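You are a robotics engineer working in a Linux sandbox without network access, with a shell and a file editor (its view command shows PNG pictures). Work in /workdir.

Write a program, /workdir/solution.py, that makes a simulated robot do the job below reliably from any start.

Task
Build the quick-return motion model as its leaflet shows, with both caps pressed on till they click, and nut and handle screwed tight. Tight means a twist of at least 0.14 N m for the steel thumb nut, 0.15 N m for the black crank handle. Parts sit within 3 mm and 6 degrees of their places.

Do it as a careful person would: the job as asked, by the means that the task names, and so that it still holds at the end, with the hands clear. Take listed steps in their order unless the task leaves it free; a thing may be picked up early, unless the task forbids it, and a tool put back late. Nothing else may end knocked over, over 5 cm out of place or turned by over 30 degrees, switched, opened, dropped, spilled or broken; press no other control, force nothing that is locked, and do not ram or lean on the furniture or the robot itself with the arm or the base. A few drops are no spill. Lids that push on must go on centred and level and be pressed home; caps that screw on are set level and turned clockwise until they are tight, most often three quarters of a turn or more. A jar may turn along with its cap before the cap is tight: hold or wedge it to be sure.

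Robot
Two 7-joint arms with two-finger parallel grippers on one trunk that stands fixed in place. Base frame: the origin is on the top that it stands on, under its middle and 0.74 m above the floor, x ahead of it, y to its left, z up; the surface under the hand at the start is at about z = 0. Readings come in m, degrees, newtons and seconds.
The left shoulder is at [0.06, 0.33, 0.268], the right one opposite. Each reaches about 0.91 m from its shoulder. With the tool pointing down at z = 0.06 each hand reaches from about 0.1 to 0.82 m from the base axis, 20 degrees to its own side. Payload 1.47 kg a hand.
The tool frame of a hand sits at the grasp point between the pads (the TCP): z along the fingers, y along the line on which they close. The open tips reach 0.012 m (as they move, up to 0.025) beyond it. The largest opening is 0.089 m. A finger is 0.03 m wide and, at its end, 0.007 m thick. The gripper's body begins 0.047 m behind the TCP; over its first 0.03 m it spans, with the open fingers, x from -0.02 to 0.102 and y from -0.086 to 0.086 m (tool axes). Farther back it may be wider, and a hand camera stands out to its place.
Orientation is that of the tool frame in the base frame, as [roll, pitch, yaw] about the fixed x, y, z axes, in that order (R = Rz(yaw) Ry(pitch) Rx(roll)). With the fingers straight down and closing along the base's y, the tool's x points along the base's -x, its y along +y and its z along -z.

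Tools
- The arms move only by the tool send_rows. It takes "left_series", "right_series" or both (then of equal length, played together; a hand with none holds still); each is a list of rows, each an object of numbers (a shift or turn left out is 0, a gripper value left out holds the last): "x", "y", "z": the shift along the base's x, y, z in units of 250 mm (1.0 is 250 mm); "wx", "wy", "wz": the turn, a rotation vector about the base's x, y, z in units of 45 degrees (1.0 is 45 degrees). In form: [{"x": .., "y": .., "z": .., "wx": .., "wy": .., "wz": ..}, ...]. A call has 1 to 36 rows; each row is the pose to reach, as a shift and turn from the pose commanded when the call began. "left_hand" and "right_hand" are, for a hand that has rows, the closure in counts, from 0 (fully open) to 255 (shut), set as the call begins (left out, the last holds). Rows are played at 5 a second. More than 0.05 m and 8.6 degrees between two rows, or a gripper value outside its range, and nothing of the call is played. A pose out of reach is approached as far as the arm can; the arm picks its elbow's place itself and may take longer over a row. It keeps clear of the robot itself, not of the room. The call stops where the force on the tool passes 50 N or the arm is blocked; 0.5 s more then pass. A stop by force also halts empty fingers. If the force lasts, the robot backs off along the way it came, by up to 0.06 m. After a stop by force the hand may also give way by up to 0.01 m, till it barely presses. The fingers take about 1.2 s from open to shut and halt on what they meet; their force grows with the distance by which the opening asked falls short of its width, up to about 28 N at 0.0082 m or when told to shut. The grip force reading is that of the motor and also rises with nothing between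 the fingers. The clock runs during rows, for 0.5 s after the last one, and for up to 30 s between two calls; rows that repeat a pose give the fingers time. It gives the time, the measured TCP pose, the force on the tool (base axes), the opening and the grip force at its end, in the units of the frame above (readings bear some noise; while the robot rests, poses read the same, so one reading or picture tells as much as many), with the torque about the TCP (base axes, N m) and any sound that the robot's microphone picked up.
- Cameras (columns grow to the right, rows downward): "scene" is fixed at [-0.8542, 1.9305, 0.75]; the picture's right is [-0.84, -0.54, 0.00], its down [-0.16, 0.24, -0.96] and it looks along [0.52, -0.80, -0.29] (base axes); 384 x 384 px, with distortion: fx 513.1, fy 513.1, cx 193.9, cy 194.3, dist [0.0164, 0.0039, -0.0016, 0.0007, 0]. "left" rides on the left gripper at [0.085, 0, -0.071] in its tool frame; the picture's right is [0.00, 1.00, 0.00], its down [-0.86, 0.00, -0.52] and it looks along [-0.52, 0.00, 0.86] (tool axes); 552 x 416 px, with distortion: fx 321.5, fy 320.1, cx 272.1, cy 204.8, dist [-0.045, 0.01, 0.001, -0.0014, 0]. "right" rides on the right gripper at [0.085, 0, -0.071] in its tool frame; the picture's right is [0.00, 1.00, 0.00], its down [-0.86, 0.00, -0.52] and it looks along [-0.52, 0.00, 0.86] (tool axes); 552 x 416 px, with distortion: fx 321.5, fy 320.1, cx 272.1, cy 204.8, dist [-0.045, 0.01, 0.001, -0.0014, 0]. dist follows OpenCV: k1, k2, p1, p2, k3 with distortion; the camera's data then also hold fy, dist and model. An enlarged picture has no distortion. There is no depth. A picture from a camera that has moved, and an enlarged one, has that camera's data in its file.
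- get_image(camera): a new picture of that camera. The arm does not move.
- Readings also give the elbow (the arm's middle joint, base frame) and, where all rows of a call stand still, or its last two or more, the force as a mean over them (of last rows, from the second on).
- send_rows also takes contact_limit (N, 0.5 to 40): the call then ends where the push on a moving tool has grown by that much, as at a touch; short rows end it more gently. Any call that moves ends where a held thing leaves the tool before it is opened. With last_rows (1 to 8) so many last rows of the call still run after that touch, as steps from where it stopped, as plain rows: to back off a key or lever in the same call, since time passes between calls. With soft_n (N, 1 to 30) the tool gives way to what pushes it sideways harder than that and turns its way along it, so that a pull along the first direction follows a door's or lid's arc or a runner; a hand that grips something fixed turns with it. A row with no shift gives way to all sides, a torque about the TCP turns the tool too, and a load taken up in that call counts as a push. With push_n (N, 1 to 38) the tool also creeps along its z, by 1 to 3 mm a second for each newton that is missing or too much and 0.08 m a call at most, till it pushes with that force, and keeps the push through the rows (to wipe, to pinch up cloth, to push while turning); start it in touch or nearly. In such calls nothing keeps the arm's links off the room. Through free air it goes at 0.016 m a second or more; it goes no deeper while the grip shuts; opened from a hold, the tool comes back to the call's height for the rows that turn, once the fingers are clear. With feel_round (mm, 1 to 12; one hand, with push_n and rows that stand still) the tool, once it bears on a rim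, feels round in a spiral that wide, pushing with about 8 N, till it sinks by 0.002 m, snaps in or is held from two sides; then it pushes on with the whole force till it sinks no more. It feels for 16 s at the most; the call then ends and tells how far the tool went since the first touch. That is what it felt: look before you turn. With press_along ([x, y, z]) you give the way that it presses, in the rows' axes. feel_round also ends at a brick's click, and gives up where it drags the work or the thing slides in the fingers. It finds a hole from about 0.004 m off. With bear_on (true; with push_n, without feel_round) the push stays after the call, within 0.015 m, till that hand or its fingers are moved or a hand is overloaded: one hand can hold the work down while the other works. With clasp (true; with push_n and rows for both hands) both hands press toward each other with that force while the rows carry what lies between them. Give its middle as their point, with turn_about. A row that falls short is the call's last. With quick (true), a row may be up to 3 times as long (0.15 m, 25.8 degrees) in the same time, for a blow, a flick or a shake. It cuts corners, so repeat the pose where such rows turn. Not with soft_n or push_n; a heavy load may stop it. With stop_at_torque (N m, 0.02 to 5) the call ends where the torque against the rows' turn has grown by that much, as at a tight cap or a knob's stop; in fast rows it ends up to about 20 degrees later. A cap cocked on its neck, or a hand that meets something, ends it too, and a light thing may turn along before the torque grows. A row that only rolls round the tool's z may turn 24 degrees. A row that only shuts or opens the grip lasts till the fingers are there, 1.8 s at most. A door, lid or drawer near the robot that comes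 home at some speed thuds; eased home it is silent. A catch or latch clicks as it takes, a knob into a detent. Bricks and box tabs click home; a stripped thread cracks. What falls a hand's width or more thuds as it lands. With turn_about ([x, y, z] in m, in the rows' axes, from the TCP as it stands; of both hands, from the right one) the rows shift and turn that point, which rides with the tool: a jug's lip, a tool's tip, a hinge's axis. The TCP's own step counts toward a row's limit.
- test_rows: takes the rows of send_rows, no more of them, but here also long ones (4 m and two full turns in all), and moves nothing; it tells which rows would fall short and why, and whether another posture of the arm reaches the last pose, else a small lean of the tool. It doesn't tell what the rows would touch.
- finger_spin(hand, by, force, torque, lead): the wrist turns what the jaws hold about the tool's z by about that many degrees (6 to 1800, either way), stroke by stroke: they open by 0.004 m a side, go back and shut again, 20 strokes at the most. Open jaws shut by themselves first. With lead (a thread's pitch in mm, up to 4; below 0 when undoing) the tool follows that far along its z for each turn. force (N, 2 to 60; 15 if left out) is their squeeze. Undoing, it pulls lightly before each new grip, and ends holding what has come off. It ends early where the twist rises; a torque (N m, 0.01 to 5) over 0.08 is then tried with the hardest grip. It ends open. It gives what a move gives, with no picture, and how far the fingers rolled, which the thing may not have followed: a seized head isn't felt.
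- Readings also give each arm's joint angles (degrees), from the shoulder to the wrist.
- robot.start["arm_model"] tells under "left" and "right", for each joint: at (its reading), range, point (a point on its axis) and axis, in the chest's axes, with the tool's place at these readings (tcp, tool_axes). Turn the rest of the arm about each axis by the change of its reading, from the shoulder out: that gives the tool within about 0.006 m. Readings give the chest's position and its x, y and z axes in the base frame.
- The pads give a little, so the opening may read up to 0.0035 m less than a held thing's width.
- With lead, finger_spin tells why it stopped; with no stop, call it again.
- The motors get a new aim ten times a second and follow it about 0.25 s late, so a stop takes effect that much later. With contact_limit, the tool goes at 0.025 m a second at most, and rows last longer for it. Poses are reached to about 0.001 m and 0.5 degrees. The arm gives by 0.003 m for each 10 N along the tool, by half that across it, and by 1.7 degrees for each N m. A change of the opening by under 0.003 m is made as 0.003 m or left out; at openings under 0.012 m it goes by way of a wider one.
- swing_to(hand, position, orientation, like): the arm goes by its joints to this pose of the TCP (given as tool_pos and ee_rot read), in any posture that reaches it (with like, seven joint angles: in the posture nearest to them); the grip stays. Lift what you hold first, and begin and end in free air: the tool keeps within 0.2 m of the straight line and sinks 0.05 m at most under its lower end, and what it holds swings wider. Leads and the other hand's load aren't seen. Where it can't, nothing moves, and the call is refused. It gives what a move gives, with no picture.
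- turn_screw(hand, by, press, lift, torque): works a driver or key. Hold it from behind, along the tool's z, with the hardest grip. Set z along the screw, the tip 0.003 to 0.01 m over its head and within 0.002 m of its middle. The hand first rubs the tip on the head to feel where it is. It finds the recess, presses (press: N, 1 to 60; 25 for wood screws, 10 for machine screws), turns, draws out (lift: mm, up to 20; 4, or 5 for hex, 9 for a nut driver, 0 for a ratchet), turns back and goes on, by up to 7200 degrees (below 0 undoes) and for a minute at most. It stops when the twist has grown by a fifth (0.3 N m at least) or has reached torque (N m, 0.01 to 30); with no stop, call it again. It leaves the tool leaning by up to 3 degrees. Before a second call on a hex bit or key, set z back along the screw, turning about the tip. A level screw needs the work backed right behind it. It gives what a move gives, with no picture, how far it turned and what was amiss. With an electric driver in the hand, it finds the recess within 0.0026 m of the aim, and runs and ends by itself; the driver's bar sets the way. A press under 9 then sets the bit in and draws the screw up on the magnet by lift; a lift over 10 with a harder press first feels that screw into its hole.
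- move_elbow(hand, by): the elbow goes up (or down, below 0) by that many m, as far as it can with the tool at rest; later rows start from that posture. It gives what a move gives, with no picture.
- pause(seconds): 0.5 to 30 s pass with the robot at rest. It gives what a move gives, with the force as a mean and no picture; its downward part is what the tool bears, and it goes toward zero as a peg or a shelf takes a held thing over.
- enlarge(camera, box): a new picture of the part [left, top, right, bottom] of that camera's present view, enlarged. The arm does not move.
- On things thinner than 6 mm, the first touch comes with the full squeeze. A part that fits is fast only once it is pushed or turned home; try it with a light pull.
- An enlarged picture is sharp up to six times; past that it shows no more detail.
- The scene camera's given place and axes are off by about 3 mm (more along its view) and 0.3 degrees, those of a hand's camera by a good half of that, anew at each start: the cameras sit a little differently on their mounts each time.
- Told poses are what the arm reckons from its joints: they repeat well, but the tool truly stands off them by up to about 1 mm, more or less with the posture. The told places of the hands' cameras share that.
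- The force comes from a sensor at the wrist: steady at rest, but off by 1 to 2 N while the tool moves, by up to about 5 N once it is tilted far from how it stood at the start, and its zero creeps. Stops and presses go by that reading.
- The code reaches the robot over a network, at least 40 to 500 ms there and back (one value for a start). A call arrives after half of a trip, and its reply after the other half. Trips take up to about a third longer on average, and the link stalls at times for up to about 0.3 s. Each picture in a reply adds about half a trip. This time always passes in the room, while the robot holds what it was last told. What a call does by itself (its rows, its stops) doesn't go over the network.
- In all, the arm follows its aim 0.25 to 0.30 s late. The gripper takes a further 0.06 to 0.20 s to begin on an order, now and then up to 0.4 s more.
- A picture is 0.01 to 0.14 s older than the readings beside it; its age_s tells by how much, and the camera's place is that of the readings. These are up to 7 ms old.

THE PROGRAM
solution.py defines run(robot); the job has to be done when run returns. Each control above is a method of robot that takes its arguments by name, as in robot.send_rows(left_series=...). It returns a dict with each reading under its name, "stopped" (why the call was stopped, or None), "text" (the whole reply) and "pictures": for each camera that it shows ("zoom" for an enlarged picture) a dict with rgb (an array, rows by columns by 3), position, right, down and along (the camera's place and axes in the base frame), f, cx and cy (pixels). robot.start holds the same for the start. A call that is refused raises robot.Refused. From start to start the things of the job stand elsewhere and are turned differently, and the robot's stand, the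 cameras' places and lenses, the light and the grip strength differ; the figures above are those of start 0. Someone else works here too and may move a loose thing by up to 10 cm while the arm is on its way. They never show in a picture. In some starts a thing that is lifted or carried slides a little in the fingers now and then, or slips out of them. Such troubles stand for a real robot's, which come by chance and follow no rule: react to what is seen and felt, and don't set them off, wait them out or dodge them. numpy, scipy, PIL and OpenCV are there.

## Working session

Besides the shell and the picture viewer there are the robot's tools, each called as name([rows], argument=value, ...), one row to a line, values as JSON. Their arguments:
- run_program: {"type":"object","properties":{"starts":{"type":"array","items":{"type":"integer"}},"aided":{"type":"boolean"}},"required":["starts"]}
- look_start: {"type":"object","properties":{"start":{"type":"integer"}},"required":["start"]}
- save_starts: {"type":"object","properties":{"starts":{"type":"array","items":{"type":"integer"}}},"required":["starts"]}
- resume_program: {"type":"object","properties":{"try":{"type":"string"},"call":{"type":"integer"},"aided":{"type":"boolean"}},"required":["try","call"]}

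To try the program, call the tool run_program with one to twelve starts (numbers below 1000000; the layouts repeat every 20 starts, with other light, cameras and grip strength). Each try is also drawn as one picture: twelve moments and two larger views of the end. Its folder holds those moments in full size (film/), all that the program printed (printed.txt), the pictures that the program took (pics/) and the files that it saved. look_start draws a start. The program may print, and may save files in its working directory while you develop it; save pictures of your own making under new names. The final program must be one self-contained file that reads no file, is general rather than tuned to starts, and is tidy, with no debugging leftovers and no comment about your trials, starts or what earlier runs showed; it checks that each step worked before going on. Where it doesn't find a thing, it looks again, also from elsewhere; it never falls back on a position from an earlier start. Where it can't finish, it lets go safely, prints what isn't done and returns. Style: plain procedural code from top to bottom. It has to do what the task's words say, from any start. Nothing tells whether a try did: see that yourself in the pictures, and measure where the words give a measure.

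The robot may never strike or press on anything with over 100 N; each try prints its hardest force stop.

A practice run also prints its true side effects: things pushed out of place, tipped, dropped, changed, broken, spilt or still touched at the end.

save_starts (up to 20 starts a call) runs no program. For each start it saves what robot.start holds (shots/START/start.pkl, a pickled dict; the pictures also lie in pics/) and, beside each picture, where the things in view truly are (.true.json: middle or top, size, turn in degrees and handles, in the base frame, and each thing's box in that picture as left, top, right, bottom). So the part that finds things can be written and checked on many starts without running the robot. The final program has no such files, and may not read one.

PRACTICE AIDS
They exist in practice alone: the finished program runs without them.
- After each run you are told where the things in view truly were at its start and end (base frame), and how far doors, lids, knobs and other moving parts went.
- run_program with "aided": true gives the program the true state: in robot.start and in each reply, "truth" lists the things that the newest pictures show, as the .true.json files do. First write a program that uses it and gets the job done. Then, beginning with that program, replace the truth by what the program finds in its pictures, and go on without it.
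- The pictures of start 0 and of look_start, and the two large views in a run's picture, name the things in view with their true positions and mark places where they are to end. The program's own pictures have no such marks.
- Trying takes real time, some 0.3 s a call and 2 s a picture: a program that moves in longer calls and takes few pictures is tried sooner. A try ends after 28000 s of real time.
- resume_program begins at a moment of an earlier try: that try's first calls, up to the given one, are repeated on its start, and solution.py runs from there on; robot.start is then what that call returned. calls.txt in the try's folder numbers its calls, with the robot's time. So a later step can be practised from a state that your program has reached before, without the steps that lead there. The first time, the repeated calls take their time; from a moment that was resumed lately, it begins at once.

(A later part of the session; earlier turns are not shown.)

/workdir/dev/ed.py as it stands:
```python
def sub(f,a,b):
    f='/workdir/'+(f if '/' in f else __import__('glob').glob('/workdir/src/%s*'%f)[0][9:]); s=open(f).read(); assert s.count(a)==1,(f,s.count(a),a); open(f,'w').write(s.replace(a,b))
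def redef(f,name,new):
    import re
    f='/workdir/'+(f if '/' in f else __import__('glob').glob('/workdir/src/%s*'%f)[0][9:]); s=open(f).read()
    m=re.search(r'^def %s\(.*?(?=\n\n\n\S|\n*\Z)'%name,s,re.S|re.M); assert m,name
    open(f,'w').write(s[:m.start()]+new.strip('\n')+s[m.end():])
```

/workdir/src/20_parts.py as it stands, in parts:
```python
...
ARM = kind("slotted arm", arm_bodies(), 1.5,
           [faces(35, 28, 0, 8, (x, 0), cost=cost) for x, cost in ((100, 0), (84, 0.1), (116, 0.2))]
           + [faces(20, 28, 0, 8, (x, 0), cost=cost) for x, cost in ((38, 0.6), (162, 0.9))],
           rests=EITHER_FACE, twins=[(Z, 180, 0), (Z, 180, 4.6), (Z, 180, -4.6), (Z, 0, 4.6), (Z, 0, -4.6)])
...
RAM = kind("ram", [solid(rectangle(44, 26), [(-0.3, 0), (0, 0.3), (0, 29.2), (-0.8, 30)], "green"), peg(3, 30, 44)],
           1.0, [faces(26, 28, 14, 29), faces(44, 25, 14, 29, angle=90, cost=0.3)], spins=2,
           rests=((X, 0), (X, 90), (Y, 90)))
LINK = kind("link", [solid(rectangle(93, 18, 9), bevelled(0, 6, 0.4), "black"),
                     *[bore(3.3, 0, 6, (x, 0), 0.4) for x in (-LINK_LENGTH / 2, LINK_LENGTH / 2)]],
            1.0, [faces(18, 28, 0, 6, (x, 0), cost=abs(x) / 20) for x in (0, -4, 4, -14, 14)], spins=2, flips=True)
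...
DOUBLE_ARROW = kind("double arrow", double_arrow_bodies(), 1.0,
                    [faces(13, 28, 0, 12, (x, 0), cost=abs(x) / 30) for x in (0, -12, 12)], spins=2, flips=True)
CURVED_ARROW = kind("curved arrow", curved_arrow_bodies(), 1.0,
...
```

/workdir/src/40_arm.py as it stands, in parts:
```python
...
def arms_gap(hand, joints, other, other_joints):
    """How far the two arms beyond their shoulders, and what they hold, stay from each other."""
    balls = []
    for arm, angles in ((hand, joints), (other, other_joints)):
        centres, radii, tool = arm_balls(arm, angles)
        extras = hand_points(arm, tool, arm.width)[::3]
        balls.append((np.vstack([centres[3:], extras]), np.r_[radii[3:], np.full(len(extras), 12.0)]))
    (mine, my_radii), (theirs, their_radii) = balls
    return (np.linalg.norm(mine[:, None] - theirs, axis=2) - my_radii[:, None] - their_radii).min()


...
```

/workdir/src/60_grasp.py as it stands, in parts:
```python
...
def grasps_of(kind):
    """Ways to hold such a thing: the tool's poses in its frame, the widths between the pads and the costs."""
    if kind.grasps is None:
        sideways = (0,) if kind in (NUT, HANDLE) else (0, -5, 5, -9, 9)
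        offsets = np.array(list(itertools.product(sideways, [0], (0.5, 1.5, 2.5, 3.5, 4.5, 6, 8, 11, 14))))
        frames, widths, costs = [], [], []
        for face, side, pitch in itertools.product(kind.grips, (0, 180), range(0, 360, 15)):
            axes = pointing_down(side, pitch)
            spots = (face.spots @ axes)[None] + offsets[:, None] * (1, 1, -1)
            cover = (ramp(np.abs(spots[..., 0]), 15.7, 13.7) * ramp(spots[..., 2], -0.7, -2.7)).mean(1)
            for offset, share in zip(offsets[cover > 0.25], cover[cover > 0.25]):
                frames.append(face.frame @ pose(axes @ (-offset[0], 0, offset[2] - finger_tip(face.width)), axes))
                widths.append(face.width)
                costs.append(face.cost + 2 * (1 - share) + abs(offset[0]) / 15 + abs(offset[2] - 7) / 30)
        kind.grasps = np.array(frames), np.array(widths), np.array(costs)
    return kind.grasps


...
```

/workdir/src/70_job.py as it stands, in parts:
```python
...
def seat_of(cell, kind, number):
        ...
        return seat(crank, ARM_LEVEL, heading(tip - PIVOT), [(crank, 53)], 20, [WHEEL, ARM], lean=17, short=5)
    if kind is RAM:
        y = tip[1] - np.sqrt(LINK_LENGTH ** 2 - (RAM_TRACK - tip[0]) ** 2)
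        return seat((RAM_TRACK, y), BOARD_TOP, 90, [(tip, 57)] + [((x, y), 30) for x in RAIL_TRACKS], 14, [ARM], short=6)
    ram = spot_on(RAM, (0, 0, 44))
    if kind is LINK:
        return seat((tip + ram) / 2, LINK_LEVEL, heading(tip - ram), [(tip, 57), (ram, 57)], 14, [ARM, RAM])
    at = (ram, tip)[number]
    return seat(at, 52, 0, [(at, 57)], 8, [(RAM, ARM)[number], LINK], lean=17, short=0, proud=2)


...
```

```bash
cd /workdir && python3 - <<'EOF'
exec(open('/workdir/dev/ed.py').read())
sub('40','np.r_[radii[3:], np.full','np.r_[np.minimum(radii[3:], 60), np.full')
sub('60','[0], (0.5, 1.5,','[0], (-2.5, -1, 0.5, 1.5,')
sub('70','[(RAM, ARM)[number], LINK], lean=17,','[(RAM, ARM)[number], LINK], lean=8,')
sub('20','cost=abs(x) / 30) for x in (0, -12, 12)]','cost=abs(x) / 30) for x in (0, -8, 8, -14, 14)]')
EOF
(PM=1 timeout 560 python3 dev/mock.py 2 3 > /tmp/m1.txt 2>&1 &) ; timeout 560 python3 dev/mock.py 10 8 > /tmp/m2.txt 2>&1; while pgrep -f mock.py >/dev/null; do sleep 2; done; cat /tmp/m1.txt /tmp/m2.txt | uniq | cut -c1-600 | tail -8
```

```text
left [126.52  16.43  43.14] 92.34984323505428 0.15880969592799943 [[None, -5, None, -5, None], [None, 6, None, -4, 7]] 0 1.4454252501467941
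left [126.52  16.45  43.14] -87.65015676494573 0.15880969592799943 [[-5, -5, -5, -5, -5], [6, 6, 6, -4, 7]] 0 1.445425250146645
left [126.52  16.43  43.14] 92.34984323505428 0.15880969592799943 [[None, -5, None, -5, None], [None, 6, None, -4, 7]] 0 1.44542525014678
left [126.52  16.45  43.14] -87.65015676494573 0.15880969592799943 [[-5, -5, -5, -5, -5], [6, 6, 6, -4, 7]] 0 1.4454252501466307
2 93s 194 | whe l0.7 | pin | arm l1.2 | blo l4.3+11p15 | rai r0.8 | rai r1.1 | ram r0.7 | lin r1.2p15 | cap l0.7 | cap l3.9p90 lay 25 r0.6 | han l0.4 | nut r0.9 | arr r1.7 lay 0 l1.0 l0.7 FAIL(0 at [340. 326.  14.]) 82s | arr r1.9
3 15s 172 | whe r1.2 | pin l0.7 | arm l3.7+11 | blo l2.8 | rai r1.0 | rai r0.7 | ram l1.4 | lin l2.7 | cap l0.6 | cap l3.2 | han l1.5 | nut shove True [24.  9.  0.] l1.1+11 | arr r2.3+11 | arr r2.0
10 50s 162 | whe r1.1 | pin l0.6 | arm l1.5 | blo l4.8p75 lay 10 r3.0 | rai r1.0 | rai r2.3p15 | ram r2.2p15 | lin r1.9p15 | cap l1.0 | cap r2.9+7 [Tr arm-39] 36s | han l0.6 | nut l0.7 | arr r1.0 | arr r1.9
8 99s 202 | whe l1.2 | pin l0.7 | arm l1.0 | blo l4.6+11 | rai r0.9 | rai l2.9p15 [gap -1 98] | ram r0.7 | lin r1.7p15 | cap l0.6 | cap r5.7p180 [gap -7 121] lay 115 l4.0p90 25 r1.4 14s | han l0.4 | nut l0.7 | arr r0.8 lay 0 r0.7 FAIL(0 at [ 310. -325.   14.]) 75s | arr r1.8
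```

```bash
cd /workdir; wc -l src/*; cat dev/build.sh; cat dev/conf.py; ls runs | tail -5; ls dev
```

```text
   217 src/10_geom.py
   134 src/20_parts.py
   141 src/30_fit.py
   337 src/35_search.py
   199 src/40_arm.py
   149 src/45_travel.py
   122 src/50_look.py
   224 src/55_stock.py
   205 src/60_grasp.py
   184 src/65_handle.py
   312 src/70_job.py
  2224 total
#!/bin/bash
cd /workdir; cat src/*.py "$@" > solution.py; python3 -m py_compile solution.py && wc -l solution.py

022_start9
023_start13
024_start9
025_start8
026_start8
all3.sh
base.py
build.sh
c1.py
c10.py
c2.py
c3.py
c4.py
c5.py
c6.py
c7.py
c8.py
c9.py
cal.py
conf.py
conf_insp.py
d1.py
d2.py
d3.py
d4.py
d5.py
ed.py
grid.py
i1.py
i2.py
i3.py
i4.py
insp.sh
lib.py
m.py
mock.py
p1.py
p2.py
p3.py
par.py
s1.py
s2.py
s3.py
s4.py
show.py
t_acc.py
t_common.py
t_log.py
t_mast.py
t_survey.py
v1.py
v2.py
v3.py
```

```bash
cd /workdir; cat src/60_grasp.py
```

```text
# ---------------------------------------------------------------- choosing grasps

HOVER, RELEASE = 45.0, 6.0
BACK = pose((0, 0, -HOVER))
OPENINGS = ((18, 3.0, 0.0), (11, 1.5, 0.5), (7, 0.3, 1.3))


def tilt_of(frame):
    """How far a thing leans from upright."""
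    return angle_between(frame[:3, 2], Z)


def lean_of(tool):
    """How far the tool leans from pointing down."""
    return 180 - tilt_of(tool)


def grasps_of(kind):
    """Ways to hold such a thing: the tool's poses in its frame, the widths between the pads and the costs."""
    if kind.grasps is None:
        sideways = (0,) if kind in (NUT, HANDLE) else (0, -5, 5, -9, 9)
        offsets = np.array(list(itertools.product(sideways, [0], (-2.5, -1, 0.5, 1.5, 2.5, 3.5, 4.5, 6, 8, 11, 14))))
        frames, widths, costs = [], [], []
        for face, side, pitch in itertools.product(kind.grips, (0, 180), range(0, 360, 15)):
            axes = pointing_down(side, pitch)
            spots = (face.spots @ axes)[None] + offsets[:, None] * (1, 1, -1)
            cover = (ramp(np.abs(spots[..., 0]), 15.7, 13.7) * ramp(spots[..., 2], -0.7, -2.7)).mean(1)
            for offset, share in zip(offsets[cover > 0.25], cover[cover > 0.25]):
                frames.append(face.frame @ pose(axes @ (-offset[0], 0, offset[2] - finger_tip(face.width)), axes))
                widths.append(face.width)
                costs.append(face.cost + 2 * (1 - share) + abs(offset[0]) / 15 + abs(offset[2] - 7) / 30)
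        kind.grasps = np.array(frames), np.array(widths), np.array(costs)
    return kind.grasps


def bearing_pose(cell, angle, height):
    """The pose of a hand whose shut fingers stand so high over the slotted arm, beside its pivot."""
    arm = next(thing for thing in cell.things if thing.kind is ARM)
    return pose(place(arm.pose, (24, 0, 8 + finger_tip(0) + height)), pointing_down(heading(arm.pose[:3, 0]) + angle))


def bearing_postures(cell, hand):
    """The joint angles with which the hand can bear on the slotted arm, by the angle that it makes with the arm."""
    postures = {angle: reach(cell, hand, bearing_pose(cell, angle, 0), 0) for angle in range(0, 360, 45)
                if reach(cell, hand, bearing_pose(cell, angle, HOVER), OPEN) is not None}
    return {angle: joints for angle, joints in postures.items() if joints is not None}


def steadying(hand, joints, helper, postures):
    """The angle of the helper's bearing posture that leaves most room for the hand's posture, or None."""
    gaps = {angle: arms_gap(hand, joints, helper, bearing) for angle, bearing in postures.items()}
    return max((angle for angle in gaps if gaps[angle] > APART + 12), default=None,
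               key=lambda angle: min(gaps[angle], 90) - abs(postures[angle][6]) / 10)


def reach_checker(cell):
    """A test of whether a hand can take a pose, which remembers its answers for poses that are nearly the same."""
    known, bearings = {}, functools.cache(lambda helper: bearing_postures(cell, helper))

    def can_reach(hand, tool, width, spare=0.0, steadied=False):
        key = (hand.name, spare, *np.round(tool[:3, 3] / 25), *np.round(tool[:3, :2].ravel() * 8))
        if key not in known:
            joints, helper = reach(cell, hand, tool, width, spare=spare), other_hand(cell, hand)
            known[key] = (joints is not None and reach(cell, hand, tool @ BACK, width, spare=spare) is not None
                          and (not steadied or helper.bearing or steadying(hand, joints, helper, bearings(helper)) is not None))
        return known[key]

    return can_reach


def wrist_cost(hand, tool):
    """How awkward the tool's direction is for the arm."""
    outward = unit((tool[:3, 3] - hand.points[0]) * (1, 1, 0))
    far = np.linalg.norm(place(tool, (0, 0, -247)) - hand.points[0])
    return angle_between(tool[:3, 0] * (1, 1, 0), outward) / 250 + lean_of(tool) / 40 + max(far - 480, 0) / 300


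def seating(hand, kind, in_hand, width, seat, around, can_reach):
    """The best way to bring a part that is held like this to its seat, or None.

    It tells how the part is turned (alike) and how far above the seat the fingers have to let go (short).
    """
    tools = [seat.pose @ alike @ inverse(in_hand) for alike in kind.alike]
    best = None
    for cost, number in sorted((wrist_cost(hand, tool), i) for i, tool in enumerate(tools) if lean_of(tool) < seat.lean):
        if best is not None and best.cost < cost + 0.2:
            break
        short = bisect.bisect(range(seat.short + 1), False,
                              key=lambda rise: hand_gap(around, shifted(tools[number], rise * Z), width + RELEASE, 0.3) > 0.7)
        if short <= seat.short and (best is None or cost + 0.2 * short < best.cost) and \
                can_reach(hand, tools[number], width + RELEASE, seat.spare, seat.steadied):
            best = Record(cost=cost + 0.2 * short, alike=kind.alike[number], short=short)
    return best


def clutter_map(cell, things):
    """A tree of the points, seen from above, that are taken by the things, the leaflet and the robot's feet."""
    feet = [arc(hand.points[0], 110, 0, 360, 60) for hand in cell.hands] + [arc((0, 0), 100, 0, 360, 60)]
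    leaflet = place(cell.leaflet, np.linspace(-1, 1, 80)[:, None] * cell.leaflet_reach * Y)
    return cKDTree(np.vstack([surroundings(things).points[:, :2], leaflet[:, :2], *feet]))


def free_spot(cell, thing):
    """The point on the table or a parts board, near the motion board, that has the most room for the thing."""
    others = [other for other in standing(cell) if other is not thing]
    points = np.array(list(itertools.product(range(230, 461, 10), cell.middle + np.arange(-430, 431, 10), [0])), float)
    points[:, 2] = floor_under(others, points)
    room = clutter_map(cell, others).query(points[:, :2])[0] - (thing.kind.model.radius - 15)
    merit = np.minimum(room, 60) - np.abs(points[:, 1] - cell.middle) / 25 - np.abs(points[:, 0] - 370) / 15
    spans = np.array([np.linalg.norm((points - hand.points[0])[:, :2], axis=1) for hand in cell.hands])
    return points[np.argmax(merit - 1000 * ((points[:, 2] > TRAY_TOP) | (spans.max(0) > 720) | (spans.min(0) < 250)))]


def laying(hand, kind, in_hand, width, tilt, spot, around, can_reach):
    """The best way to put a part that is held like this down on the spot so that it comes to rest at the tilt."""
    outward, ways = unit((spot - hand.points[0]) * (1, 1, 0)), []
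    for lean in range(-45, 66, 5):
        axes = pointing_down(0, lean) @ in_hand[:3, :3]
        off = abs(angle_between(axes[:, 2], Z) - tilt)
        if off < 26:
            tool = pose(-pointing_down(0, lean) @ place(in_hand, kind.model.centre), pointing_down(0, lean))
            part = place(tool @ in_hand, kind.cloud)[:, 2].min()
            fingers = place(tool, box_corners(hand_boxes(round(width))))[..., 2].min() + 1.6 * abs(np.sin(np.radians(2 * lean)))
            fall = max(0.0, part - fingers + 1)
            for yaw in heading(outward) + np.arange(-150, 151, 30) if fall < 6 else ():
                turned = pose(spot + Z * (fall - part), turn(Z, yaw)) @ tool
                awkward = angle_between((turned @ in_hand)[:3, 2], -outward) / 120 if tilt else 0
                ways.append(Record(cost=off / 20 + fall / 3 + awkward + wrist_cost(hand, turned), tool=turned))
    return next((way for way in sorted(ways, key=lambda way: way.cost)[:25]
                 if hand_gap(around, shifted(way.tool, 4 * Z), width + 12, 2) > 1.5 and can_reach(hand, way.tool, width + 12)),
                None)


def offering(hand, kind, in_hand, width, can_reach):
    """The best way to hold a part out by one end, upright, for the other hand to take; or None."""
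    if place(in_hand, kind.model.centre)[0] > -30:
        return None
    tools = [pose((x, 0, 200), turn(Z, yaw)) @ alike @ inverse(in_hand)
             for x in (380, 340) for yaw in (0, 20, -20, 40, -40) for alike in kind.alike]
    ways = [Record(cost=angle_between(tool[:3, 2], unit(tool[:3, 3] - hand.points[0]) - hand.outward * Y) / 60, tool=tool)
            for tool in tools]
    return next((way for way in sorted(ways, key=lambda way: way.cost)[:12] if can_reach(hand, way.tool, width)), None)


def opening_for(thing, frame, width, around, tier):
    """Whether the hand can come in and close on the thing with the opening and the margin of the tier."""
    extra, margin, _ = OPENINGS[tier]
    own, tool = place(inverse(frame), thing.kind.cloud), thing.pose @ frame
    return (hand_gap(around, tool, width) > 1.2
            and all(hand_gap(around, tool @ pose((0, 0, -back)), width + extra, margin) > 1.2 for back in (0, 15, 35))
            and box_gaps(hand_boxes(round(width + 2)), own).min() > 0.2)


def choose_grasp(cell, thing, usable, purpose, can_reach):
    """The cheapest grasp among the usable ones; purpose(hand, in_hand, width) gives what comes of it, or None."""
    frames, widths, costs = grasps_of(thing.kind)
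    tools = thing.pose @ frames
    numbers = np.flatnonzero(usable & (tools[:, 2, 2] < -0.35) & (np.abs(tools[:, 2, 1]) < 0.72))
    around = surroundings([other for other in standing(cell) if other is not thing], middle_of(thing))
    options = sorted((costs[i] + wrist_cost(hand, tools[i]), i, side) for i in numbers
                     for side, hand in enumerate(cell.hands)
                     if hand.load is None and not hand.bearing and np.linalg.norm(tools[i, :3, 3] - hand.points[0]) < 820)
    best, least, sequels = None, 0.0, {}
    for cost, i, side in options:
        if best is not None and cost + least > best.cost - 0.1:
            break
        hand, in_hand = cell.hands[side], inverse(frames[i])
        key = (side, *np.round(in_hand[:3, 0 if thing.kind.spins else 2:].ravel(), 2))
        if sequels.get(key, True) is None or not opening_for(thing, frames[i], widths[i], around, len(OPENINGS) - 1):
            continue
        extra, _, penalty = next(OPENINGS[tier] for tier in range(len(OPENINGS))
                                 if opening_for(thing, frames[i], widths[i], around, tier))
        if (best is None or cost + penalty + least < best.cost) and can_reach(hand, tools[i], widths[i] + extra):
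            sequel = sequels[key] = sequels.get(key) or purpose(hand, in_hand, widths[i])
            if sequel is not None and (best is None or cost + penalty + sequel.cost < best.cost):
                least = 0.5 * sequel.cost
                best = Record(cost=cost + penalty + sequel.cost, hand=hand, frame=frames[i], width=widths[i],
                              opening=widths[i] + extra)
    return best


def next_rest(kind, frame):
    """The tilt at which to put a part down that can't go to its seat as it lies."""
    tilt = min(tilt_of(frame), 180 - tilt_of(frame)) if kind.flips else tilt_of(frame)
    return 90 if tilt > 125 or (kind is PIN and tilt > 45) else 0


def plan_pick(cell, thing, seat):
    """A grasp that lets the part go to its seat, or else be put down in a better way, or be handed over."""
    kind, can_reach = thing.kind, reach_checker(cell)
    others = [other for other in standing(cell) if other is not thing]
    frames, spot, tilt = grasps_of(kind)[0], free_spot(cell, thing), next_rest(kind, thing.pose)
    pitch = np.degrees(np.arccos(np.clip(np.abs(frames[:, 2, 2]) if kind.flips else -frames[:, 2, 2], -1, 1)))
    by_faces = np.abs(frames[:, 2, 1]) > 0.5
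    at_seat, at_spot = surroundings(others, seat.pose[:3, 3]), surroundings(others, spot)
    for usable, purpose in (
            (pitch < seat.lean, lambda hand, *held: seating(hand, kind, *held, seat, at_seat, can_reach)),
            (~by_faces & (np.abs(pitch - tilt) < 91), lambda hand, *held: laying(hand, kind, *held, tilt, spot, at_spot, can_reach)),
            (by_faces, lambda hand, *held: offering(hand, kind, *held, can_reach))):
        plan = choose_grasp(cell, thing, usable, purpose, can_reach)
        if plan is not None:
            return plan
    return None
```

```bash
cd /workdir; cat src/40_arm.py src/45_travel.py
```

```text
# ---------------------------------------------------------------- the arms and the room

OPEN, APART = 88.9, 24.0
LENS = np.array([85.0, 0.0, -70.5])
SIGHT = unit([-0.517, 0.0, 0.856])
MAST_BAR = np.array(list(itertools.product((16, 30, 44, 58, 72), range(-28, 29, 8), (88, 108))), float)
CORNERS = np.array(list(itertools.product((False, True), repeat=3)))


def pointing_down(yaw, lean=0.0):
    """Tool axes with the camera on the side given by yaw; a positive lean turns the camera's view downward."""
    return turn(Z, yaw) @ turn(Y, -lean) @ np.diag([1.0, -1.0, -1.0])


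def finger_tip(width):
    """How far the finger tips reach beyond the tool point at this opening."""
    return np.sqrt(55.0 ** 2 - (width / 2 - 9) ** 2) - 29.5


@functools.cache
def hand_boxes(width):
    """The hand as boxes (low corner, high corner) in the tool's frame; the first two are the pads."""
    tip, gap = finger_tip(width), width / 2
    finger = [[(-15.5, gap, tip - 40), (15.5, gap + 7, tip)],
              [(-8, gap + 7, tip - 42), (8, gap + 14, tip - 9)],
              [(-14, gap, tip - 55), (14, gap + 22, tip - 39)],
              [(-7, 30, -88), (7, 62 + 0.3 * width, tip - 52)]]
    boxes = [np.sort(np.array(box, float) * (1, side, 1), axis=0) for box in finger for side in (1, -1)]
    return np.array(boxes + [[(-25, -52, -80), (25, 52, -46)], [(-38, -52, -175), (38, 52, -80)],
                             [(-56, -17, -119), (-28, 17, -81)], [(76, -13, -99), (112, 13, -63)],
                             [(30, -6, -124), (80, 6, -86)]])


def box_corners(boxes):
    return np.where(CORNERS, boxes[..., 1:, :], boxes[..., :1, :])


def box_gaps(boxes, points):
    """The distance from each point to the nearest box; negative inside one."""
    beyond = np.maximum(boxes[:, None, 0] - points, points - boxes[:, None, 1])
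    return (np.linalg.norm(np.maximum(beyond, 0), axis=2) + np.minimum(beyond.max(2), 0)).min(0)


def new_hand(name, start):
    chain, chest = start["arm_model"][name], np.array(start["chest position"]) * 1000
    return Record(name=name, zero=np.array(chain["at"]), limits=np.array(chain["range"]), axes=unit(chain["axis"]),
                  points=np.array(chain["point"]) * 1000 + chest, outward=1 if name == "left" else -1,
                  home=pose(np.array(chain["tcp"]) * 1000 + chest,
                            Rotation.from_matrix(np.transpose(chain["tool_axes"])).as_matrix()),
                  focal=start["pictures"][name]["f"],
                  centre=(start["pictures"][name]["cx"], start["pictures"][name]["cy"]), load=None, tint=np.ones(3),
                  calibrated=False, bearing=False, shunned=[],
                  mount=pose(LENS, np.c_[Y, np.cross(SIGHT, Y), SIGHT]))


def other_hand(cell, hand):
    return cell.hands[hand is cell.hands[0]]


def take_readings(cell, reply):
    for hand in cell.hands:
        hand.tool = pose(np.array(reply[hand.name + "_tool_pos"]) * 1000,
                         Rotation.from_euler("xyz", reply[hand.name + "_ee_rot"], degrees=True).as_matrix())
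        hand.joints = np.array(reply[hand.name + "_joint angles"])
        hand.width = reply[hand.name + "_gripper_width"] * 1000
        hand.force = np.array(reply[hand.name + "_contact_force"])
        hand.moment = np.array(reply[hand.name + "_moment"])
    cell.heard += str(reply.get("heard", ""))
    return reply


def arm_chain(hand, joints):
    """The tool's pose, and a point on and the direction of each joint's axis."""
    links = np.tile(np.eye(4), (7, 1, 1))
    links[:, :3, :3] = turn(hand.axes, joints - hand.zero)
    links[:, :3, 3] = hand.points - np.einsum("kij,kj->ki", links[:, :3, :3], hand.points)
    links = np.array(list(itertools.accumulate(links, np.matmul)))
    return (links[-1] @ hand.home, np.einsum("kij,kj->ki", links[:, :3, :3], hand.points) + links[:, :3, 3],
            np.einsum("kij,kj->ki", links[:, :3, :3], hand.axes))


def posture(hand, goal, twist=0.0, near=None, slack=6.0):
    """Joint angles that reach the goal with the upper arm twisted as given, slack within their limits, or None."""
    if near is None:
        bearing = -hand.outward * heading(place(goal, (0, 0, -247)) - hand.points[0])
        roll = bearing + hand.outward * heading(goal[:3, 0] - goal[:3, 2] * goal[2, 0])
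        near = np.array([bearing - 0.8 * twist, 0, twist, 110, 0, 70, roll])
    joints, moving = np.array(near, float), [0, 1, 3, 4, 5, 6]
    for _ in range(16):
        tool, points, axes = arm_chain(hand, joints)
        miss = np.append(goal[:3, 3] - tool[:3, 3], 300 * cv2.Rodrigues(goal[:3, :3] @ tool[:3, :3].T)[0])
        if np.linalg.norm(miss) < 0.3:
            joints = (joints + 180) % 360 - 180
            room = np.minimum(joints - hand.limits[:, 0], hand.limits[:, 1] - joints)
            return joints if room.min() > slack else None
        effect = np.vstack([np.einsum("kij,kj->ik", cross_matrix(axes), tool[:3, 3] - points), 300 * axes.T])[:, moving]
        step = np.degrees(np.linalg.solve(effect.T @ effect + 60 * np.eye(6), effect.T @ miss))
        joints[moving] += step / max(1, np.abs(step).max() / 25)
    return None


def arm_balls(hand, joints):
    """Centres and radii of balls that fill the arm from the shoulder to the gripper, and the tool's pose."""
    tool, points, _ = arm_chain(hand, joints)
    spine = np.array([points[1], points[2], points[3], points[4], points[6], place(tool, (0, 0, -110))])
    centres, index, _ = spread(spine[:-1], spine[1:], 40)
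    return centres, np.array([85.0, 80.0, 80.0, 60.0, 52.0])[index], tool


def hand_points(hand, tool, width):
    """Corners of the hand and points of what it holds."""
    points = box_corners(hand_boxes(round(width))).reshape(-1, 3)
    if hand.load is not None:
        points = np.vstack([points, place(hand.in_hand, hand.load.kind.cloud[::25])])
    return place(tool, points)


def room_gap(cell, hand, joints, width):
    """How far the arm stays from the table, the walls, the shelf, the mast, the leaflet and the other arm's base."""
    centres, radii, tool = arm_balls(hand, joints)
    extras = hand_points(hand, tool, width)
    points, sizes = np.vstack([centres, extras]), np.r_[radii, np.zeros(len(extras))]
    fixtures = np.array([[(735, -2e3, -9), (2e3, 2e3, 2e3)], [(-2e3, -2e3, -9), (2e3, cell.wall, 2e3)],
                         [(490, -2e3, 640), (2e3, 2e3, 2e3)], [(-110, -50, -9), (52, 50, 88)],
                         [(-110, -28, 88), (72, 28, 108)], [(-220, -25, 108), (12, 25, 900)]])
    leaflet = np.array([[(0, -cell.leaflet_reach, 0), (150, cell.leaflet_reach, 300)]])
    gaps = np.minimum(box_gaps(fixtures, points),
                      box_gaps(leaflet, place(inverse(cell.leaflet @ pose(axes=turn(Y, LEAFLET_LEAN))), points)))
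    feet = np.array([arm.points[0] * (1, 1, 0) + (0, 0, z) for arm in cell.hands for z in range(20, 280, 40)])
    own = np.linalg.norm(points[len(centres) - 4:, None] - feet, axis=2).min(1) - 52 - sizes[len(centres) - 4:]
    shoulder = np.linalg.norm(points - other_hand(cell, hand).points[0], axis=1) - 95
    bar = box_gaps(hand_boxes(round(width)), place(inverse(tool), MAST_BAR))
    return min((np.minimum(gaps, shoulder) - sizes).min(), own.min(), bar.min(), (centres[:, 2] - radii).min() - 20)


def arms_gap(hand, joints, other, other_joints):
    """How far the two arms beyond their shoulders, and what they hold, stay from each other."""
    balls = []
    for arm, angles in ((hand, joints), (other, other_joints)):
        centres, radii, tool = arm_balls(arm, angles)
        extras = hand_points(arm, tool, arm.width)[::3]
        balls.append((np.vstack([centres[3:], extras]), np.r_[np.minimum(radii[3:], 60), np.full(len(extras), 12.0)]))
    (mine, my_radii), (theirs, their_radii) = balls
    return (np.linalg.norm(mine[:, None] - theirs, axis=2) - my_radii[:, None] - their_radii).min()


def reach(cell, hand, goal, width, margin=6.0, spare=0.0):
    """Joint angles for the goal that keep the margin from the room and let the wrist turn by spare, or None."""
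    if np.linalg.norm(place(goal, (0, 0, -247)) - hand.points[0]) > 720:
        return None
    other = other_hand(cell, hand)
    close = np.linalg.norm(goal[:3, 3] - hand.tool[:3, 3]) < 160 and turn_size(goal[:3, :3] @ hand.tool[:3, :3].T) < 25
    for twist in [None] * int(close) + [0, 35, -35, 70, -70]:
        joints = posture(hand, goal, near=hand.joints) if twist is None else posture(hand, goal, twist)
        if joints is None or abs(joints[6]) > 171 - spare or any(np.abs(joints - bad).max() < 8 for bad in hand.shunned):
            continue
        if room_gap(cell, hand, joints, width) > margin and \
                not (other.bearing and arms_gap(hand, joints, other, other.joints) < APART):
            return joints
    return None


def rows_along(poses, origin):
    """Poses as rows of send_rows: shifts and turns from the origin."""
    rows = []
    for frame in poses:
        shift = (frame[:3, 3] - origin[:3, 3]) / 250
        rotation = Rotation.from_matrix(frame[:3, :3] @ origin[:3, :3].T).as_rotvec(degrees=True) / 45
        rows.append(dict(zip(("x", "y", "z", "wx", "wy", "wz"), map(float, np.r_[shift, rotation]))))
    return rows


def between(first, last, share):
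    rotation = Rotation.from_matrix(last[:3, :3] @ first[:3, :3].T).as_rotvec()
    return pose(first[:3, 3] + share * (last[:3, 3] - first[:3, 3]),
                Rotation.from_rotvec(share * rotation).as_matrix() @ first[:3, :3])


def move(cell, hand, goal, step=30.0, width=None, rest=0, **options):
    """Moves the tool in a straight line, step mm a row; the fingers go to the width as it starts."""
    origin = hand.tool
    count = max(np.linalg.norm(goal[:3, 3] - origin[:3, 3]) / step, turn_size(goal[:3, :3] @ origin[:3, :3].T) / min(step, 7))
    count = int(np.clip(np.ceil(count), 1, 36 - rest))
    rows = rows_along([between(origin, goal, (i + 1) / count) for i in range(count)] + [goal] * rest, origin)
    if width is not None:
        options[hand.name + "_hand"] = int(np.clip(round(255 * (1 - width / OPEN)), 0, 255))
    return take_readings(cell, cell.robot.send_rows(**{hand.name + "_series": rows}, **options))


def set_fingers(cell, hand, width):
    return move(cell, hand, hand.tool, width=width)


def swing(cell, hand, goal, joints):
    angles = Rotation.from_matrix(goal[:3, :3]).as_euler("xyz", degrees=True)
    return take_readings(cell, cell.robot.swing_to(hand=hand.name, position=(goal[:3, 3] / 1000).tolist(),
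                                                   orientation=angles.tolist(), like=joints.tolist()))
# ---------------------------------------------------------------- getting about

ASIDE = ((0, 110, 70), (90, 60, 110), (40, 240, 140))
PARKING = ((400, 340, 320), (350, 500, 320), (220, 620, 320), (330, 340, 440), (60, 700, 330), (470, 400, 420))


def standing(cell):
    """The things whose place is known and that no hand holds."""
    return [thing for thing in cell.things if thing.pose is not None and all(thing is not h.load for h in cell.hands)]


def surroundings(things, near=None):
    """What a hand must not touch, all or near a point: points on the things, and the boards as slabs."""
    points = np.vstack([np.zeros((0, 3))] + [place(thing.pose, thing.kind.cloud) for thing in things])
    return Record(points=points if near is None else points[np.linalg.norm(points - near, axis=1) < 190],
                  slabs=[(inverse(thing.pose), thing.kind.slab[None]) for thing in things if thing.kind.slab is not None])


def boxes_gap(around, frame, boxes):
    """How far boxes in the frame stay from the table and the surroundings; 10 stands for more."""
    corners = place(frame, box_corners(boxes).reshape(-1, 3))
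    gap = min([10.0, corners[:, 2].min()] + [box_gaps(slab, place(back, corners)).min() for back, slab in around.slabs])
    points = place(inverse(frame), around.points[around.points[:, 2] > corners[:, 2].min() - gap])
    for group in (boxes[:6], boxes[6:]):
        if gap > 0 and len(group):
            near = points[((points > group[:, 0].min(0) - gap) & (points < group[:, 1].max(0) + gap)).all(1)]
            gap = min(gap, box_gaps(group, near).min(initial=gap))
    return gap


def hand_gap(around, tool, width, margin=0.0):
    """How far the hand stays from the surroundings when it is grown sideways by the margin."""
    return boxes_gap(around, tool, hand_boxes(round(width)) + np.array([[-margin, -margin, 0], [margin, margin, 0]]))


def is_free(around, hand, tool, margin):
    """Whether the hand and what it holds keep the margin from the surroundings."""
    if hand.load is not None:
        frame, kind = tool @ hand.in_hand, hand.load.kind
        lowest = place(frame, kind.cloud[::10])[:, 2].min()
        points = place(inverse(frame), around.points[around.points[:, 2] > lowest - margin])
        if lowest < BOARD_TOP + margin or inside(kind.model.bodies, points, 2.9).any():
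            return False
    return hand_gap(around, tool, hand.width) > margin


def steps_between(first, last):
    count = 2 + int(np.abs((last - first) * (1, 1, 1, 1, 0.5, 0.5, 0.5)).max() / 3)
    return np.linspace(first, last, count + 1)[1:]


def way_is_clear(cell, hand, around, first, last):
    """Whether the arm can go by its joints from one posture to the other, past the other arm if that has to stay."""
    other, top = other_hand(cell, hand), around.points[:, 2].max(initial=60) + 20
    margin = min(4.0, room_gap(cell, hand, hand.joints, hand.width) - 1)
    for joints in steps_between(first, last):
        tool = arm_chain(hand, joints)[0]
        if room_gap(cell, hand, joints, hand.width) < margin or \
                (other.bearing and arms_gap(hand, joints, other, other.joints) < APART / 2) or \
                (hand_points(hand, tool, hand.width)[:, 2].min() < top and not is_free(around, hand, tool, 3)):
            return False
    return True


def detours(hand, tool, joints):
    """Stops above the pose and toward the arm's own side, in the same posture, as lists of (tool pose, joint angles)."""
    lowest = hand_points(hand, tool, hand.width)[:, 2].min()
    shifts = [(level - lowest) * Z for level in (110, 200, 290) if level > lowest + 10]
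    vias = [shifted(tool, shift) for shift in shifts + [(x, y * hand.outward, z) for x, y, z in ASIDE]]
    stops = [(via, posture(hand, via, near=joints)) for via in vias]
    return [[]] + [[stop] for stop in stops if stop[1] is not None]


def routes(cell, hand, goal, joints):
    """Clear ways to the goal, the most direct first, as lists of (tool pose, joint angles)."""
    around = surroundings(standing(cell))

    @functools.cache
    def is_clear(first, last):
        return way_is_clear(cell, hand, around, np.array(first), np.array(last))

    def ways():
        yield []
        leaves, comes = detours(hand, hand.tool, hand.joints), detours(hand, goal, joints)
        for i, k in sorted(itertools.product(range(len(leaves)), range(len(comes))), key=sum)[1:]:
            yield leaves[i] + comes[k]
        for (x, y, z), yaw in itertools.product(((370, 150, 260), (380, 300, 380)), (0, 70, -70)):
            station = pose((x, y * hand.outward, z), pointing_down(yaw))
            for leave, come in itertools.product(leaves[:3], comes[:3]):
                yield leave + [(station, posture(hand, station))] + come

    for vias in ways():
        postures = [hand.joints] + [angles for _, angles in vias] + [joints]
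        if all(angles is not None for angles in postures) and \
                all(is_clear(tuple(a), tuple(b)) for a, b in zip(postures, postures[1:])):
            yield vias + [(goal, joints)]


def postures_along(hand, way):
    stops = [hand.joints] + [joints for _, joints in way]
    return [joints for a, b in zip(stops, stops[1:]) for joints in steps_between(a, b)[::-2]]


def make_room(cell, hand, postures):
    """Parks the other arm if it is in the way of these postures; tells whether they are free."""
    other = other_hand(cell, hand)

    def gap(other_joints):
        return min(arms_gap(hand, joints, other, other_joints) for joints in postures)

    if other.bearing or gap(other.joints) > 25:
        return True
    goals = [pose((x, y * other.outward, z), pointing_down(heading((x - 60, (y - 330) * other.outward))))
             for x, y, z in PARKING]
    stops = [(goal, reach(cell, other, goal, other.width, margin=20)) for goal in goals]
    stops = [(min(gap(joints), 70), goal, joints) for goal, joints in stops if joints is not None]
    for room, goal, joints in sorted(stops, key=lambda stop: -stop[0]):
        for way in itertools.islice(routes(cell, other, goal, joints), 12 * (room > 25)):
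            if min(arms_gap(other, angles, hand, hand.joints) for angles in postures_along(other, way)) > \
                    min(15, arms_gap(other, other.joints, hand, hand.joints) - 3) and follow(cell, other, way):
                return True
    return False


def follow(cell, hand, way):
    for goal, joints in way:
        try:
            if swing(cell, hand, goal, joints)["stopped"]:
                return False
        except cell.robot.Refused:
            return False
    return np.linalg.norm(hand.tool[:3, 3] - way[-1][0][:3, 3]) < 5


def travel(cell, hand, goal):
    """Takes the tool to the goal through free air; tells whether it got there. A posture that fails is shunned."""
    for _ in range(3):
        joints, began = reach(cell, hand, goal, hand.width), hand.joints
        if joints is None:
            break
        for way in itertools.islice(routes(cell, hand, goal, joints), 6):
            if make_room(cell, hand, postures_along(hand, way)) and follow(cell, hand, way):
                return True
            if np.abs(hand.joints - began).max() > 1:
                break
        hand.shunned.append(joints)
    return False
```

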